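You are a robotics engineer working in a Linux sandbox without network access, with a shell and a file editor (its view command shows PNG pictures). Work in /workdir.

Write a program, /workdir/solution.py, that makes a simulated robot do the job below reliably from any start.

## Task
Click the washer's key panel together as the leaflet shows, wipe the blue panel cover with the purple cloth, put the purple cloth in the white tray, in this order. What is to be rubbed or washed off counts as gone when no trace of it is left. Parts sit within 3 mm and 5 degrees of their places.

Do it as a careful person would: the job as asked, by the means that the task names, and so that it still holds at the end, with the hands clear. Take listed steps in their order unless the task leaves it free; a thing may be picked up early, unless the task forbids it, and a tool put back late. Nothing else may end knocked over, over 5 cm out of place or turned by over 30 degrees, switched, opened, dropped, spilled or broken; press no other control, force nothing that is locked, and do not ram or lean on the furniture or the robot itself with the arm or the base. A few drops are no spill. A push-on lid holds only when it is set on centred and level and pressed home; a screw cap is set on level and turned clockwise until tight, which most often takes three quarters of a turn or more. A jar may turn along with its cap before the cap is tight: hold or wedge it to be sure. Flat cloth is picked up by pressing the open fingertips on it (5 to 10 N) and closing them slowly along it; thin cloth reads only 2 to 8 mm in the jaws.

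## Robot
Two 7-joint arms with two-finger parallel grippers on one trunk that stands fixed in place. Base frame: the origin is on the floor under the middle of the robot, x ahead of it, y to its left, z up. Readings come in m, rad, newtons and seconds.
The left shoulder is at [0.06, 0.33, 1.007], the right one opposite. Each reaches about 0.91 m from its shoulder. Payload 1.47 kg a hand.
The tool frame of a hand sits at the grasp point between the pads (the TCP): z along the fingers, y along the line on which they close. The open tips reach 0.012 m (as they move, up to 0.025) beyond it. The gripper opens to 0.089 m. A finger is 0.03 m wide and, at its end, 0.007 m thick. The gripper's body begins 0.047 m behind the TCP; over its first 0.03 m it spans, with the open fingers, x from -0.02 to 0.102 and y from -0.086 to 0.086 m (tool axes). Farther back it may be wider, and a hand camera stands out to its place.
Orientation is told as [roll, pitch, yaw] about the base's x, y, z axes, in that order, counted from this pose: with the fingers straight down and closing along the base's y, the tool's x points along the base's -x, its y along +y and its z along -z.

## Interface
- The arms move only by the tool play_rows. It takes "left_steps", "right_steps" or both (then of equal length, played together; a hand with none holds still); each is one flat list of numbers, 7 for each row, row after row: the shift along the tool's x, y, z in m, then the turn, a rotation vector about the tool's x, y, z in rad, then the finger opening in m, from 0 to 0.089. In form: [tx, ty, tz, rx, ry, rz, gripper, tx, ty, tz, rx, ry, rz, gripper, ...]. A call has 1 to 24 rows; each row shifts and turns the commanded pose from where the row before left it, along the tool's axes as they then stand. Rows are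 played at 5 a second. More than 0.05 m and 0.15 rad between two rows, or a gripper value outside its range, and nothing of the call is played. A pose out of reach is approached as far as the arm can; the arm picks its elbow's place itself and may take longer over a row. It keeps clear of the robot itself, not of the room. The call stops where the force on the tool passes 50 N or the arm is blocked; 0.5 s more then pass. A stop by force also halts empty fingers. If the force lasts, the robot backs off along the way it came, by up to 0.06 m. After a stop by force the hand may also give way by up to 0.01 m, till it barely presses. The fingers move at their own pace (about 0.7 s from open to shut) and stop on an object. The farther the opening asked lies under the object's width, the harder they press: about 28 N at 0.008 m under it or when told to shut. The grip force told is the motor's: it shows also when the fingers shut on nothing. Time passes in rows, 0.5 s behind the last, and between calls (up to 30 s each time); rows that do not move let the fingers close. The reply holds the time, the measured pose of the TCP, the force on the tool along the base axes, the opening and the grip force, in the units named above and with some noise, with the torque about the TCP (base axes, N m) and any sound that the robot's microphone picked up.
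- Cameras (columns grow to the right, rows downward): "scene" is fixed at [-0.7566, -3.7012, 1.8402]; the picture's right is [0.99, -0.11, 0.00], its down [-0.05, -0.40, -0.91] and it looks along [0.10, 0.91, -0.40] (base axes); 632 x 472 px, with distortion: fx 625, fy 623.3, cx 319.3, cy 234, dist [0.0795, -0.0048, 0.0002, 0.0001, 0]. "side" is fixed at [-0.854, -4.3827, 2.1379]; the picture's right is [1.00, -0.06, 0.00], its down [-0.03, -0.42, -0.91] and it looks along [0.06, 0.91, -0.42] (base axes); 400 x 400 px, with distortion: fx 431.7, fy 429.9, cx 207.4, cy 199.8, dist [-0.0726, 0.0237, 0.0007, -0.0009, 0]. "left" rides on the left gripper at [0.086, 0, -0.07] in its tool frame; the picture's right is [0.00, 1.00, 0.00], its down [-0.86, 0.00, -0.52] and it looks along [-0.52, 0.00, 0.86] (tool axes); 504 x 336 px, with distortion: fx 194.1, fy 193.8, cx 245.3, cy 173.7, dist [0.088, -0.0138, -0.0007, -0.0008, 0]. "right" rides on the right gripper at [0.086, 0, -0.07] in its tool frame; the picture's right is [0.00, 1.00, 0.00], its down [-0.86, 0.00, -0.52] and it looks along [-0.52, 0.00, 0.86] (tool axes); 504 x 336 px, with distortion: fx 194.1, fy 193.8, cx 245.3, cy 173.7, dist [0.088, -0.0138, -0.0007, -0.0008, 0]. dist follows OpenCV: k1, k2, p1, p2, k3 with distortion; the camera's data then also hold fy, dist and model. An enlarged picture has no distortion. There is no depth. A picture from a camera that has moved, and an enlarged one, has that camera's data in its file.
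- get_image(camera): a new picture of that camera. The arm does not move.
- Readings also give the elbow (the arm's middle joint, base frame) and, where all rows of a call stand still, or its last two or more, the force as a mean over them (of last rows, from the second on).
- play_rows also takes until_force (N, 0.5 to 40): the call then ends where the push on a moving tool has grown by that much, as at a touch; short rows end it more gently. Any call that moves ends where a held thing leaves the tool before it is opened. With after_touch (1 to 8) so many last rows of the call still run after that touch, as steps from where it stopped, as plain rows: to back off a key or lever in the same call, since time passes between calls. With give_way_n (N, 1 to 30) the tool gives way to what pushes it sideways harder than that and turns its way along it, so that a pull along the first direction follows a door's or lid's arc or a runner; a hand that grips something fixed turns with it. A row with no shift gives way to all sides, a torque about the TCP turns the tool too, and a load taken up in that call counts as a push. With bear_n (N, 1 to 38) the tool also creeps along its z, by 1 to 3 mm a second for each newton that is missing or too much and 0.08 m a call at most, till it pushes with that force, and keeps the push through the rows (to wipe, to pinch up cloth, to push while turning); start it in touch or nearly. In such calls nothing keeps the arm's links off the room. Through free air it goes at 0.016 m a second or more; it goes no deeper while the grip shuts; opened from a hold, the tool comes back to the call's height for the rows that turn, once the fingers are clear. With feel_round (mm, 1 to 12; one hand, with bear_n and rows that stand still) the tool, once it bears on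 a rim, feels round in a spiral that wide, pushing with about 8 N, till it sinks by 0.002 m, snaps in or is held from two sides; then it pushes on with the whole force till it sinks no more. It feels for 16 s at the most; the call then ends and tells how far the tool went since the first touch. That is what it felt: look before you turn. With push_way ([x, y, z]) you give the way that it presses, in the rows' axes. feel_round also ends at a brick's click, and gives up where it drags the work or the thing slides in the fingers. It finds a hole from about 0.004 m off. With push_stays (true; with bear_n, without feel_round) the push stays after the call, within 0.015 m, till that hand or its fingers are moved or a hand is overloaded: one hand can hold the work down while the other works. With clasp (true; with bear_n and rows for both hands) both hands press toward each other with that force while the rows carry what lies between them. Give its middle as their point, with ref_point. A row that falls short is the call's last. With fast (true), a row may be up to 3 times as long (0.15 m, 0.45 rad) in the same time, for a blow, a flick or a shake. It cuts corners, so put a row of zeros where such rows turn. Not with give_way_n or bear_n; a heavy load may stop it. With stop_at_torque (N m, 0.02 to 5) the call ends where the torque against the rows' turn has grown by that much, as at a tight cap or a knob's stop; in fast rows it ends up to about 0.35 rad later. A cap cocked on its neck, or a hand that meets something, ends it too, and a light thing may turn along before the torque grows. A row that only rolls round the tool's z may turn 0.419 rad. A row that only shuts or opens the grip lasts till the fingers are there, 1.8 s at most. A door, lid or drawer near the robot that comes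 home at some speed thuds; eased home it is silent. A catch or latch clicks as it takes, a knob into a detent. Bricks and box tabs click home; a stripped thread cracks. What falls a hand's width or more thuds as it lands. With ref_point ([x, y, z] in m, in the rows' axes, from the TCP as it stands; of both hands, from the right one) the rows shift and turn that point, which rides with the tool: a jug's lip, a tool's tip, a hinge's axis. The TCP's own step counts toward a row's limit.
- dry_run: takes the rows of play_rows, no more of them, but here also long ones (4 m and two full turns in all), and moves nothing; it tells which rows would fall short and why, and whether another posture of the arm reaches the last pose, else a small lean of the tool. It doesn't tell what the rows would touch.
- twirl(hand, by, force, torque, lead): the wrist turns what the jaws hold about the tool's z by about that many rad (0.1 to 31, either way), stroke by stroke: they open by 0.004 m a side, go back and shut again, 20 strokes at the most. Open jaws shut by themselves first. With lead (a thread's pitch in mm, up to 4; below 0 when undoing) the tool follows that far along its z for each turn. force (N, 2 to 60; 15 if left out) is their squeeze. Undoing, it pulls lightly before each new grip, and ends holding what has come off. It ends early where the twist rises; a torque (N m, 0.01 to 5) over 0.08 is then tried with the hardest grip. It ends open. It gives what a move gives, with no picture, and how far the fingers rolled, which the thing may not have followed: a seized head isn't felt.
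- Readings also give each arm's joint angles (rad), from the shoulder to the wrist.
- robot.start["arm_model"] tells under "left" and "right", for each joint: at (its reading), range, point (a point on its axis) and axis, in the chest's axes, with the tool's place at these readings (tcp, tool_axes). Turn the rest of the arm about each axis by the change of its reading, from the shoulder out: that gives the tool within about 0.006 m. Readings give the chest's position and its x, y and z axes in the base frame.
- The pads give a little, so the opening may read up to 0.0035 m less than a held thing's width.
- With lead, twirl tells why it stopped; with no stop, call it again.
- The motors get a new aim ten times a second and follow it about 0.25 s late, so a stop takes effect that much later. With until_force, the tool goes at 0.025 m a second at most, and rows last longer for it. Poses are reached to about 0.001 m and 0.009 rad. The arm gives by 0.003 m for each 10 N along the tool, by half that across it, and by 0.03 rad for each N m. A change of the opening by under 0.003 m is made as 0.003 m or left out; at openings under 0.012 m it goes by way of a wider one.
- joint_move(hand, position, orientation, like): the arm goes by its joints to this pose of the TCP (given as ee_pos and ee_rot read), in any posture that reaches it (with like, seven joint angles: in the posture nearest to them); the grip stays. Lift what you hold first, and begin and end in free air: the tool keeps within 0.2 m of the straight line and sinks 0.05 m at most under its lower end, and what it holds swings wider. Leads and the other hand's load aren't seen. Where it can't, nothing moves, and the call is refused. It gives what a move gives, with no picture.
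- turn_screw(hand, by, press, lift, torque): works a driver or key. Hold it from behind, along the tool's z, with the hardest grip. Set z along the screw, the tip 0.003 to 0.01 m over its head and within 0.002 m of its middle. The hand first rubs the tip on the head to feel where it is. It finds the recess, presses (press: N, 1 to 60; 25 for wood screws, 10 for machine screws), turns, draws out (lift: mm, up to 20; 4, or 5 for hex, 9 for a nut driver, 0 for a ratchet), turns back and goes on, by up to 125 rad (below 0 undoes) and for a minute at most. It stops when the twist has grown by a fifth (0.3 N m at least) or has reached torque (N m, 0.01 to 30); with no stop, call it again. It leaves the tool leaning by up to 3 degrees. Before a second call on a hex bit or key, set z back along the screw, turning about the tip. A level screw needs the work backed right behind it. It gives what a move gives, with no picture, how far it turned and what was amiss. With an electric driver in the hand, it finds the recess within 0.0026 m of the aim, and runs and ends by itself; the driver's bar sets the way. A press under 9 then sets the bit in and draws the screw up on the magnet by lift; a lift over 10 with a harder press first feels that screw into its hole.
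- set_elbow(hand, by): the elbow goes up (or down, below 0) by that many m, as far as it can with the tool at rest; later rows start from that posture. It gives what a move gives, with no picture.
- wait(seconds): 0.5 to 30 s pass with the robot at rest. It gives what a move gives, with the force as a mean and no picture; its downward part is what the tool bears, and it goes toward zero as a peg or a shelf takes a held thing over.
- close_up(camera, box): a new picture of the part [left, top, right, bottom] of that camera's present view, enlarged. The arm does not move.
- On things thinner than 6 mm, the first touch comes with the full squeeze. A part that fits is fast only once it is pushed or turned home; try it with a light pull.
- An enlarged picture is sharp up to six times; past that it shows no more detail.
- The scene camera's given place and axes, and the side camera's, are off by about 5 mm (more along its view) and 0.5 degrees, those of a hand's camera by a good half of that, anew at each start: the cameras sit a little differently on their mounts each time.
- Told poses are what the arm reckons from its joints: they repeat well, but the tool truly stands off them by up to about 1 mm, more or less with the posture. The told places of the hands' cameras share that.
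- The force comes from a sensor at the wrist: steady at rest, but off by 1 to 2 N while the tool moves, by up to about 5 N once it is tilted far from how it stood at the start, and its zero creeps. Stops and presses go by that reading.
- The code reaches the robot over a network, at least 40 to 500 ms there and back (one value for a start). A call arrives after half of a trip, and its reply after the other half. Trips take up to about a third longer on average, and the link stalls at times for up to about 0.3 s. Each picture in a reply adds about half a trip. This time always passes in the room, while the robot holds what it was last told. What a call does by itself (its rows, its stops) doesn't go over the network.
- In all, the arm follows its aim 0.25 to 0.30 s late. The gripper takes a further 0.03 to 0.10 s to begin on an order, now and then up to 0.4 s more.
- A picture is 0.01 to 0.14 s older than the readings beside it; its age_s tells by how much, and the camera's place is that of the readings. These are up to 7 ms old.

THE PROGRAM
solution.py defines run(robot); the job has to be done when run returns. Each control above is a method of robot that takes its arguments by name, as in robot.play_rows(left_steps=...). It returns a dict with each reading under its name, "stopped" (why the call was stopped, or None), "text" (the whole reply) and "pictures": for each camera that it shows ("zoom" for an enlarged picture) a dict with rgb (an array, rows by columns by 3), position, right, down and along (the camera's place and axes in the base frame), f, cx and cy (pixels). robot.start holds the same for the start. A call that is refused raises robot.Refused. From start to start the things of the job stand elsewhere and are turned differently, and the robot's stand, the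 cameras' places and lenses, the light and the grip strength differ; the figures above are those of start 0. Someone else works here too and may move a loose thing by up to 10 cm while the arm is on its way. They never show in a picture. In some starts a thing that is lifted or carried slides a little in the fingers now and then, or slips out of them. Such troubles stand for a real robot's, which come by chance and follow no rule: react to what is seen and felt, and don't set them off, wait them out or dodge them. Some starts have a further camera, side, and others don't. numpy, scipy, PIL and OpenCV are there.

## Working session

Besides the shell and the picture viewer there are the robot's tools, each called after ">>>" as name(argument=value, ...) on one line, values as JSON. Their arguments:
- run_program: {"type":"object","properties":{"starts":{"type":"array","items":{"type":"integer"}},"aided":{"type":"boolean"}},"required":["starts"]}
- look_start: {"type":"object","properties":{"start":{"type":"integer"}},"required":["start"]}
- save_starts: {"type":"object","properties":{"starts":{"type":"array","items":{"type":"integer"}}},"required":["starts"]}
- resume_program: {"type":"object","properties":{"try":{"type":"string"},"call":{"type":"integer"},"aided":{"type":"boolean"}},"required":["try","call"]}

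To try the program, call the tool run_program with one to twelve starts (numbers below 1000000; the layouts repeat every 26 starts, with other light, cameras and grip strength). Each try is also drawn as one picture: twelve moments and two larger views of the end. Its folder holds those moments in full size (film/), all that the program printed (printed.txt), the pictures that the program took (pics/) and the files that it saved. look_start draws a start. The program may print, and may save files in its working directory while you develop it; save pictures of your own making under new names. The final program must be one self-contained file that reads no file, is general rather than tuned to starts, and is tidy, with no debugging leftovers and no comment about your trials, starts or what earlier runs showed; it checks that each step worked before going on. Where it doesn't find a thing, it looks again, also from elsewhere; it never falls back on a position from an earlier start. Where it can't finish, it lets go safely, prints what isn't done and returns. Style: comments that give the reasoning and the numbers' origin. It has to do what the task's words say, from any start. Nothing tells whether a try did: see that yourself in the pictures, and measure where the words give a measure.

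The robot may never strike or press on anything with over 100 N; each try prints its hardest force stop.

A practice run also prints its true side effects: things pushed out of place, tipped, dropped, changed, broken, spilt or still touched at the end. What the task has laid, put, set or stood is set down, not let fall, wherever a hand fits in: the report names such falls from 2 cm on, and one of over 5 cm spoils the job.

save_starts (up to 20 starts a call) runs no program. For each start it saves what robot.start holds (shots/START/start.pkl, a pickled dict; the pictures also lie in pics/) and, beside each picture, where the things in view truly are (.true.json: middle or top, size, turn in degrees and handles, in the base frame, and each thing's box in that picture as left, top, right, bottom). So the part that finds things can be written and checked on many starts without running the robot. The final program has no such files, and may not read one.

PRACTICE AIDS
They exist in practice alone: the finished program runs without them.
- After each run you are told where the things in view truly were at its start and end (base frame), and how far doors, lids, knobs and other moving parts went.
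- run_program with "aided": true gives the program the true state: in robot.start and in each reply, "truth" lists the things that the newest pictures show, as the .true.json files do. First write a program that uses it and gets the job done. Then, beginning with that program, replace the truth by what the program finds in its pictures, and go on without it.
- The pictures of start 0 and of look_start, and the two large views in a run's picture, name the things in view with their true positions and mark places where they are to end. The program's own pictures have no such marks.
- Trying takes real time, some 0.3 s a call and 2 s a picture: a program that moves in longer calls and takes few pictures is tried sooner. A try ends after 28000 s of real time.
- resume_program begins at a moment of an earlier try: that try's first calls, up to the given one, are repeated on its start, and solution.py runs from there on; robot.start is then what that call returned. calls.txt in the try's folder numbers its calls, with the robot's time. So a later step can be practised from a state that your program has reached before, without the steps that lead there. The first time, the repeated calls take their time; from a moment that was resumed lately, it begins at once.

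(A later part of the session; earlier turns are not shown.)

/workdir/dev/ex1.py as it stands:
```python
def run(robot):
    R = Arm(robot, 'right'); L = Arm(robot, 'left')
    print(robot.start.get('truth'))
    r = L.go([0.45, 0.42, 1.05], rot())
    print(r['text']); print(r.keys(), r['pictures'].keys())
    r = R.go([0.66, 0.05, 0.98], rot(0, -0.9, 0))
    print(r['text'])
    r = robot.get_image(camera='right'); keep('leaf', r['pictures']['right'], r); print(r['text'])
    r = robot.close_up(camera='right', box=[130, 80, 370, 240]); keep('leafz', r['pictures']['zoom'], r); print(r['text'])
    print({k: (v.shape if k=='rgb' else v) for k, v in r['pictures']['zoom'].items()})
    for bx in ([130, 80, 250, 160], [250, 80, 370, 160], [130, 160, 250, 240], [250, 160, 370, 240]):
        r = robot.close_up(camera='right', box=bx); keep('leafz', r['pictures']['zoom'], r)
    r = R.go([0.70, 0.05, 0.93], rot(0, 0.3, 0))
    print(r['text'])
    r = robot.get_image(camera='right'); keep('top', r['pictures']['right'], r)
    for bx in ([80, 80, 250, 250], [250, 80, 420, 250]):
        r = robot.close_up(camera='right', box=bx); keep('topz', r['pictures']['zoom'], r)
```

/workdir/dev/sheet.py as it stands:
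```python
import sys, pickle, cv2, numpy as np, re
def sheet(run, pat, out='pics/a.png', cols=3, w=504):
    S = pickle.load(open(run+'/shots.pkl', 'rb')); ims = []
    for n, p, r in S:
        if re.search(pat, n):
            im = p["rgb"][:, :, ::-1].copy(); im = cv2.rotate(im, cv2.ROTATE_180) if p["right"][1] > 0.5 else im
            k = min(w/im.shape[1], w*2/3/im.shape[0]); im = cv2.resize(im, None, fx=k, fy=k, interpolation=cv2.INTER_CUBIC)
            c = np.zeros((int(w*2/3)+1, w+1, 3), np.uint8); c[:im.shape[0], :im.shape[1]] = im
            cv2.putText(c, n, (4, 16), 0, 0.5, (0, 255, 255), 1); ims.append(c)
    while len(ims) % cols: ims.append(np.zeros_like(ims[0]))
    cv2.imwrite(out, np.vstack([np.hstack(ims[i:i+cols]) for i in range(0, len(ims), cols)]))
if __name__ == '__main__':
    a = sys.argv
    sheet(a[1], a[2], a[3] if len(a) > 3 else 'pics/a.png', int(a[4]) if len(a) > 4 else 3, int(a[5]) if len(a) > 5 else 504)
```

View /workdir/pics/a.png

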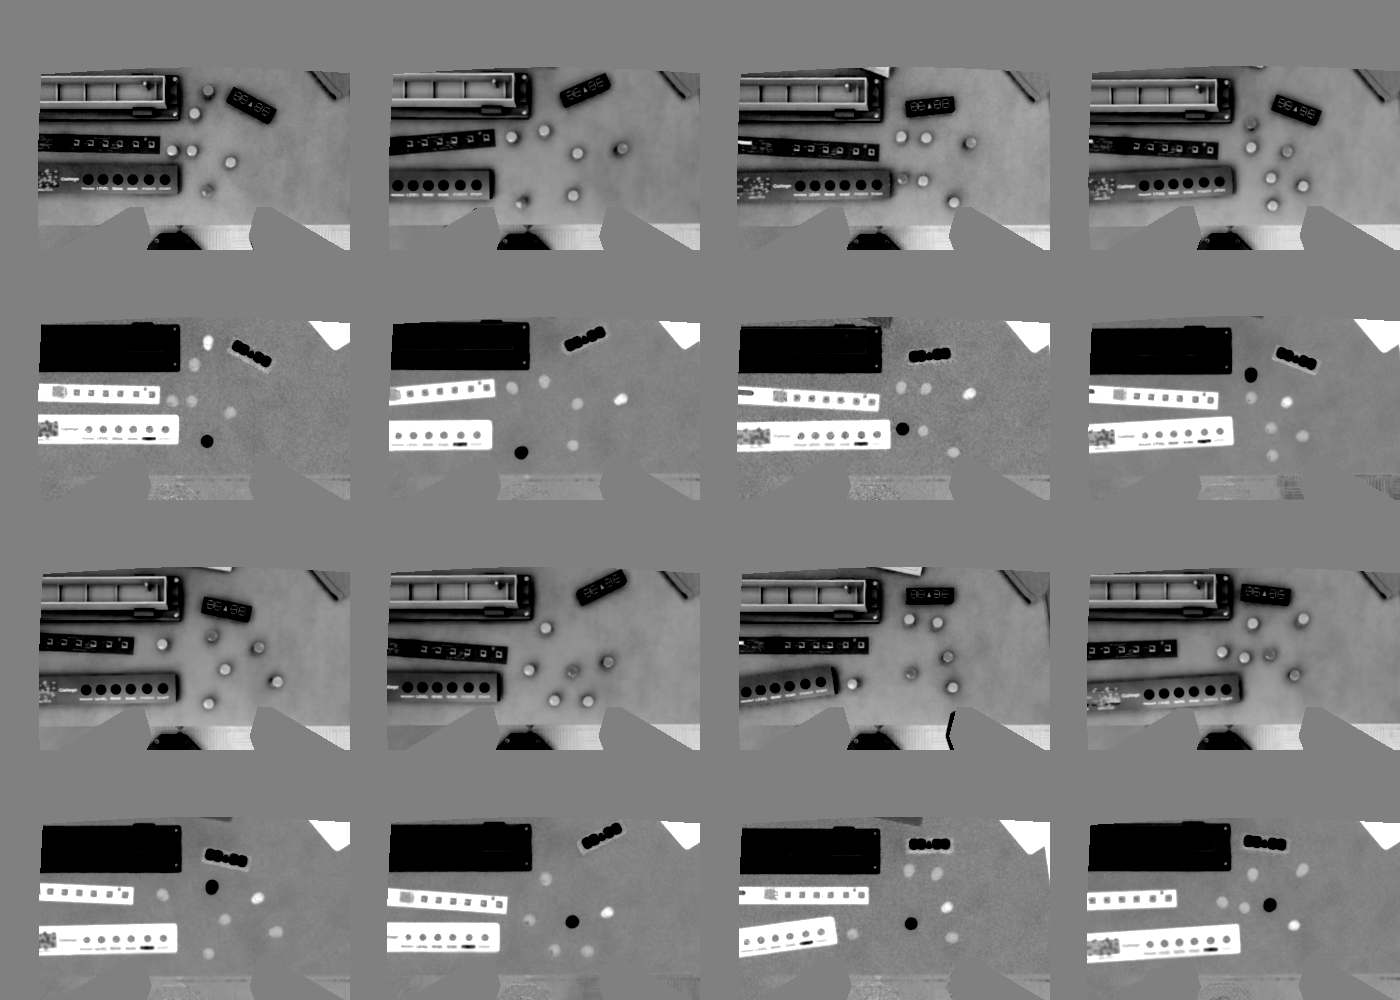

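View /workdir/pics/b.png

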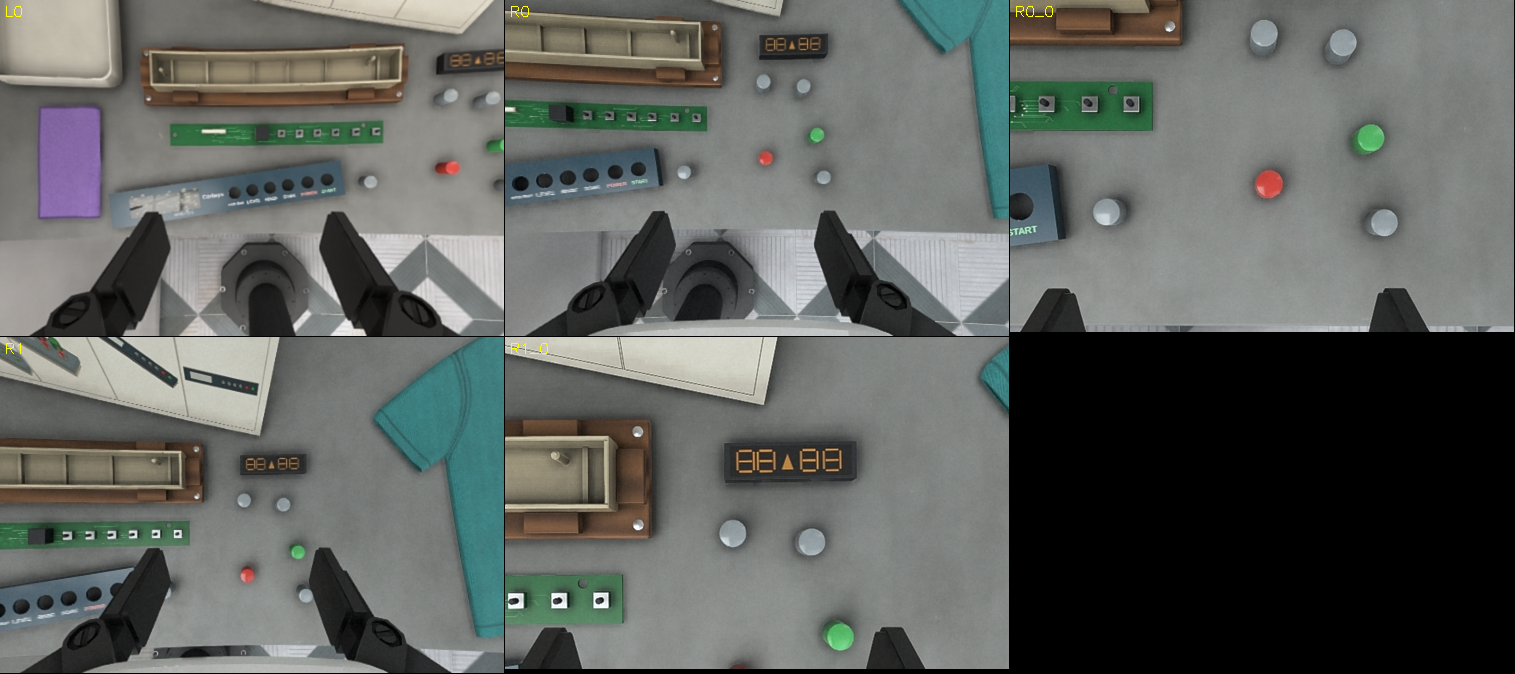

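```bash
cd /workdir; grep -n "cv{" -B6 -A6 dev/ex2.py dev/ex3.py dev/ex1.py | cut -c1-220 | head -60; cat dev/t2.py | cut -c1-220; python dev/sheet.py runs/016_start1 'dirt|see|hang_0|lift|on_0|afterl' pics/a.png 3 504; cat runs/015_start1/printed.txt | cut -c1-200 | grep -v TRUE | sed -n 1,60p
```

```text
dev/ex3.py-6-        print(a.last[a.side+'_joint angles']); a.turn_home(); print(a.last[a.side+'_joint angles'], a.R.round(2))
dev/ex3.py-7-    R.go([0.42, -0.40, 1.05], attitude())
dev/ex3.py-8-    for a, park in ((L, [0.42, 0.33, 1.05]), (R, [0.42, -0.40, 1.05])):
dev/ex3.py-9-        n = a.side[0].upper()
dev/ex3.py-10-        a.view([0.66, 0.05 if a is L else -0.1, 0.75], 0.36); snap(a, n+'over')
dev/ex3.py-11-        for k, (h, t, d) in enumerate(((0, 31, 0.2), (-80, 31, 0.2), (80, 31, 0.2), (0, 0, 0.2), (0, 45, 0.2), (-45, 10, 0.28))):
dev/ex3.py:12:            a.view(cv(0.08, 0, 0.014), d, D(h), D(t)); snap(a, f'{n}cv{k}', [(*cv(0.03, 0, 0.014), 70), (*cv(0.14, 0, 0.014), 70)])
dev/ex3.py-13-        a.view(cv(-0.1, 0, 0.014), 0.2); snap(a, f'{n}cvw', [(*cv(-0.15, 0, 0.014), 70), (*cv(-0.06, 0, 0.014), 70)])
dev/ex3.py-14-        for k, u in enumerate((-0.13, 0.0, 0.13)):
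dev/ex3.py-15-            if a is R and u < 0: continue
dev/ex3.py-16-            a.view(bd(u), 0.17); snap(a, f'{n}bd{k}', [(*bd(u-0.035), 55), (*bd(u+0.035), 55)])
dev/ex3.py-17-        a.view(bd(-0.05), 0.17, 0, D(5)); snap(a, f'{n}bd3', [(*bd(-0.107), 55), (*bd(-0.01), 55)])
dev/ex3.py-18-        for k, u in enumerate((-0.15, 0.0, 0.14)):
import sys; sys.path.insert(0, 'dev')
exec(open('dev/vis.py').read()); exec(open('dev/hand.py').read())
S = {n: (p, r) for n, p, r in pickle.load(open('runs/014_start1/shots.pkl', 'rb'))}
def sh(n): p, r = S[n]; return Shot(p, r['gap'], r['mount'])
ims = []
A = attitude(0, D(27))
for k in range(6):
    s = sh(f'hcap{k}_0'); w = sh(f'hcap{k}')
    Rt = w.toldR @ CAM_R.T; pt = w.toldp - Rt @ CAM_P
    c = (np.eye(3), np.zeros(3)); p = pinch(A, 0.02, at(c, -4, 0, 10))
    b = (Rt @ A.T, pt - Rt @ A.T @ p)
    f = fit(CAP, *b, [s], [.003, .001, .002, .01, .05, .001])
    print(k, show(*rel(b, (f.R, f.t))), round(f.share, 2), f.n)
    g = fit(CAP, *b, [s], [.003, .001, .002, .01, .05, .001], (2, 1.2, .6))
    print('  ', show(*rel(b, (g.R, g.t))), round(g.share, 2), g.n)
    if k in (0, 1, 4):
        ims += [np.vstack([draw(CAP, *b, s, k=1.1), draw(CAP, f.R, f.t, s, k=1.1)])]
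cv2.imwrite('pics/a.png', np.hstack(ims))
shell [757.72  47.57 750.76] [ -0.07  -0.15 -90.06] 0.9058084772370487
cover [570.49  48.28 740.32] [  0.05  -0.1  -86.22] 0.9187705817782656
  [grip] t=206.2 p=[568.5  81.  768.3] dc=[ 0.1  0.  -0. ] dr=[0.  0.1 0. ] gap=0.0568 F=[ 0.  -0.5 -0.2] T=[ 0.07 -0.03  0.05] 
hc expected [0.09 0.02 7.99] [0.35 0.11 0.14] seen [ 0.16 -0.33  7.9 ] [ 0.72 -0.12  0.03] 0.86 531
hc expected [ 0.41 -0.6   0.15] [ 0.02 -0.01 -0.19] seen [ 0.53 -0.52  0.11] [-0.19  0.   -0.11] 0.87 542
hc expected [-0.03 -0.77 -0.36] [-0.09  0.12  0.06] seen [-0.14 -0.61  0.  ] [-0.16  0.19  0.04] 0.87 541
hc expected [ 0.39 -0.31  0.44] [0.04 0.13 0.04] seen [ 0.28 -0.49  0.36] [-0.03  0.07  0.  ] 0.86 535
  [touch] t=221.6 p=[758.7  80.3 794.7] dc=[0. 0. 0.] dr=[0. 0. 0.] gap=0.0568 F=[ 0.2 -0.7 -0.3] T=[ 0.08 -0.07  0.  ] ['stopped in row 9 ']
    cover [ 0.02  0.48 16.12] [ 0.02 -0.22 -0.09]
  [press 8] t=224.6 p=[758.2  80.8 794.6] dc=[ 2.1 -0.4  8. ] dr=[-0.1 -0.2 -0. ] gap=0.0568 F=[ 2.1 -1.5  7.9] T=[ 0.16  0.17 -0.02] 
  [press 16] t=226.4 p=[758.2  80.8 794.4] dc=[ 3.2 -0.8 14.8] dr=[-0.2 -0.3 -0.1] gap=0.0568 F=[ 1.  -0.5 15.3] T=[ 0.13  0.41 -0.03] 
  [press 24] t=228.2 p=[758.3  80.8 792.6] dc=[ 5.3 -2.  21.2] dr=[-0.7 -1.1 -0. ] gap=0.0573 F=[ 3.2 -1.8 21.4] T=[ 0.02  0.28 -0.02] ['heard: snap']
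  [eased] t=230.4 p=[760.1  80.4 793.5] dc=[-1.9  0.8 -1. ] dr=[-0.4  0.1 -0.1] gap=0.0573 F=[-3.3  1.4  0.5] T=[-0.2  -0.03 -0.03] 
    cover [ 0.11  1.76 15.15] [-0.12 -0.62 -0.17]
cover [761.32  49.28 765.91] [ -0.21  -0.11 -90.04] 0.874031007751938
cap [ 661.92 -128.13  741.32] [0.   0.01 0.  ] 0.94
  [grip] t=248.4 p=[ 659.9 -128.   780.8] dc=[-0.   0.1  0.2] dr=[ 0.  0. -0.] gap=0.0195 F=[-0.8  0.   0.7] T=[-0.03 -0.04 -0.03] 
   in hand [0.18 0.23 0.  ] [-0.04  1.34 -0.  ] 0.99
   cover [0.11 0.24 0.14] [-0.03  0.02  0.02] 0.86
   hover [-0.75 -0.05  0.12] [-0.3   0.02  0.04]
  [touch] t=258.0 p=[758.5  39.7 810.8] dc=[ 0.4  0.6 -0.2] dr=[-0.1  0.   0. ] gap=0.0195 F=[-1.2  0.3  1. ] T=[-0.06 -0.06 -0.05] 
   cap [  0.05   0.45 -11.68] [-0.3   0.02  0.04]
  [touch] t=268.3 p=[764.2  39.8 816.8] dc=[0. 0. 0.] dr=[0. 0. 0.] gap=0.0 F=[-0.8 -0.4  1.8] T=[ 0.   -0.03  0.  ] ['heard: snap', 'stopped in row 6 ']
  [press 4] t=271.1 p=[763.5  39.5 817. ] dc=[0.6 0.4 4.6] dr=[ 0.2 -0.3  0.1] gap=0.0 F=[-0.2  0.4  4.4] T=[ 0.02 -0.01 -0.01] 
  [press 8] t=272.7 p=[763.4  39.4 816.9] dc=[1.7 0.5 9.6] dr=[ 0.3 -0.6  0. ] gap=0.0 F=[-1.1 -0.2  9.2] T=[-0.03  0.02 -0.02] 
  [press 12] t=274.3 p=[763.1  39.3 816.8] dc=[ 3.   0.9 14.2] dr=[ 0.5 -1.   0.1] gap=0.0 F=[ 0.2  0.1 13.3] T=[-0.05 -0.03 -0.02] 
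  [press 16] t=275.9 p=[763.2  39.4 816.7] dc=[ 3.7  1.3 18.1] dr=[ 0.6 -1.1  0. ] gap=0.0 F=[-2.1 -1.3 17.4] T=[-0.09  0.05 -0.03] 
  [eased] t=278.0 p=[763.7  39.7 817. ] dc=[-0.3 -0.6  1.3] dr=[0. 0. 0.] gap=0.0 F=[-0.7 -0.2  3.4] T=[-0.03 -0.03 -0.02] 
cap [ 671.47 -168.99  741.24] [-0.    0.02  0.  ] 0.97
  [grip] t=287.2 p=[ 670.1 -169.2  780.6] dc=[ 0.3 -0.1  0.1] dr=[-0.   0.1 -0.1] gap=0.0195 F=[-1.   0.   0.8] T=[-0.03 -0.08 -0.02] 
   in hand [-0.07 -0.21 -0.26] [0.05 1.27 0.  ] 0.96
   cover [-0.04 -0.24  0.15] [ 0.01  0.09 -0.05] 0.85
   hover [0.46 0.09 0.12] [ 0.2   0.06 -0.15]
  [touch] t=296.9 p=[759.5   9.3 811.2] dc=[ 0.2  0.1 -0.1] dr=[ 0.1  0.  -0.1] gap=0.0195 F=[-1.1 -0.2  1.1] T=[ 0.   -0.05 -0.01] 
   cap [  0.36   0.19 -11.58] [ 0.2   0.06 -0.15]
  [touch] t=307.1 p=[764.    9.3 817.1] dc=[0. 0. 0.] dr=[0. 0. 0.] gap=0.0 F=[-1.1  0.   1.6] T=[-0.05 -0.07 -0.03] ['heard: snap', 'stopped in row 6 ']
  [press 4] t=309.9 p=[763.7   9.4 816.9] dc=[1.  0.7 4.1] dr=[ 0.2 -0.3 -0. ] gap=0.0 F=[-0.7  0.5  4.5] T=[-0.02 -0.09 -0.03] 
  [press 8] t=311.5 p=[763.6   9.3 816.8] dc=[2.2 0.9 8.8] dr=[ 0.3 -0.5 -0.1] gap=0.0 F=[-1.2 -0.3  8.8] T=[-0.02 -0.05 -0.02] 
  [press 12] t=313.1 p=[763.2   9.3 816.6] dc=[ 3.3  1.8 13.3] dr=[ 0.4 -0.9 -0.1] gap=0.0 F=[ 0.5 -0.4 11.9] T=[-0.01 -0.09 -0.01] 
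  [press 16] t=314.8 p=[763.3   9.3 816.5] dc=[ 4.   2.9 18.3] dr=[ 0.6 -1.1 -0.1] gap=0.0 F=[-2.1 -1.  16.9] T=[-0.03 -0.01 -0.02] 
  [eased] t=316.8 p=[763.7   9.3 816.9] dc=[-0.2  1.   2.1] dr=[ 0.1 -0.1  0.1] gap=0.0 F=[-1.3  0.6  3.7] T=[-0.01 -0.03 -0.03] 
cap [ 624.59 -270.55  741.27] [0.   0.01 0.  ] 0.96
  [grip] t=326.7 p=[ 621.9 -270.9  780.6] dc=[-0.3 -0.2  0.2] dr=[ 0.  -0.1  0.1] gap=0.0195 F=[-0.7  0.2  1.3] T=[-0.05 -0.05 -0.03] 
   in hand [-0.02 -0.39  0.06] [-0.47  1.06 -0.  ] 0.94
   cover [ 0.01 -0.09 -0.17] [-0.05  0.03  0.02] 0.76
   hover [ 0.4   0.3  -0.06] [-0.27  0.03  0.04]
  [touch] t=337.3 p=[757.8 -20.4 810.3] dc=[-0.2  0.4 -0.4] dr=[-0.2  0.  -0.1] gap=0.0195 F=[-1.  -0.1  1.6] T=[-0.02 -0.02 -0.02] 
   cap [ -0.     0.46 -11.96] [-0.32  0.03 -0.04]
  [touch] t=347.7 p=[764.2 -21.3 817.2] dc=[0. 0. 0.] dr=[0. 0. 0.] gap=0.0 F=[-0.8 -0.1  1.9] T=[-0.02 -0.02 -0.02] ['stopped in row 6 ']
  [press 4] t=350.5 p=[763.6 -21.1 816.7] dc=[0.7 0.8 3.7] dr=[ 0.1  0.  -0. ] gap=0.0 F=[-0.4 -0.4  5.3] T=[-0.02  0.01 -0.02] 
  [press 8] t=352.1 p=[763.5 -21.3 816.5] dc=[1.7 1.6 7.9] dr=[ 0.3 -0.2 -0.1] gap=0.0 F=[-0.7  0.1  8.5] T=[-0.02 -0.01 -0.03] 
  [press 12] t=353.7 p=[762.6 -21.9 815.5] dc=[ 2.4  1.7 12.1] dr=[ 0.5 -0.6  0.1] gap=0.0 F=[ 0.5  0.4 11.9] T=[ 0.03 -0.05 -0.03] ['heard: snap']
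  [press 16] t=355.3 p=[762.4 -22.  815.4] dc=[ 3.2  2.2 17.5] dr=[ 0.6 -0.9  0. ] gap=0.0 F=[-0.1  0.  17.2] T=[ 0.01 -0.02 -0.03] 
  [eased] t=357.3 p=[764.2 -22.  815.7] dc=[-0.7  0.1  1. ] dr=[ 0.1  0.3 -0.1] gap=0.0 F=[-1.5  0.7  3.5] T=[ 0.05 -0.03  0.  ] 
cap [ 546.9  -227.78  741.24] [ 0.01  0.   -0.  ] 0.92
  [grip] t=367.0 p=[ 544.7 -227.6  780.3] dc=[-0.1  0.1 -0. ] dr=[-0.2  0.   0.2] gap=0.0195 F=[-1.  -0.4  1.1] T=[ 0.03 -0.05  0.  ] 
   in hand [-0.3  -0.01  0.02] [0.09 1.51 0.  ] 1.0
   cover [ 0.15  0.05 -0.13] [-0.05 -0.08 -0.  ] 0.74
   hover [ 0.45 -0.27  0.12] [-0.25 -0.04 -0.02]
  [touch] t=376.7 p=[758.6 -51.1 818.1] dc=[0. 0. 0.] dr=[0. 0. 0.] gap=0.0195 F=[-1.2  0.   1. ] T=[-0.02 -0.07 -0.03] ['stopped in row 5 ']
```

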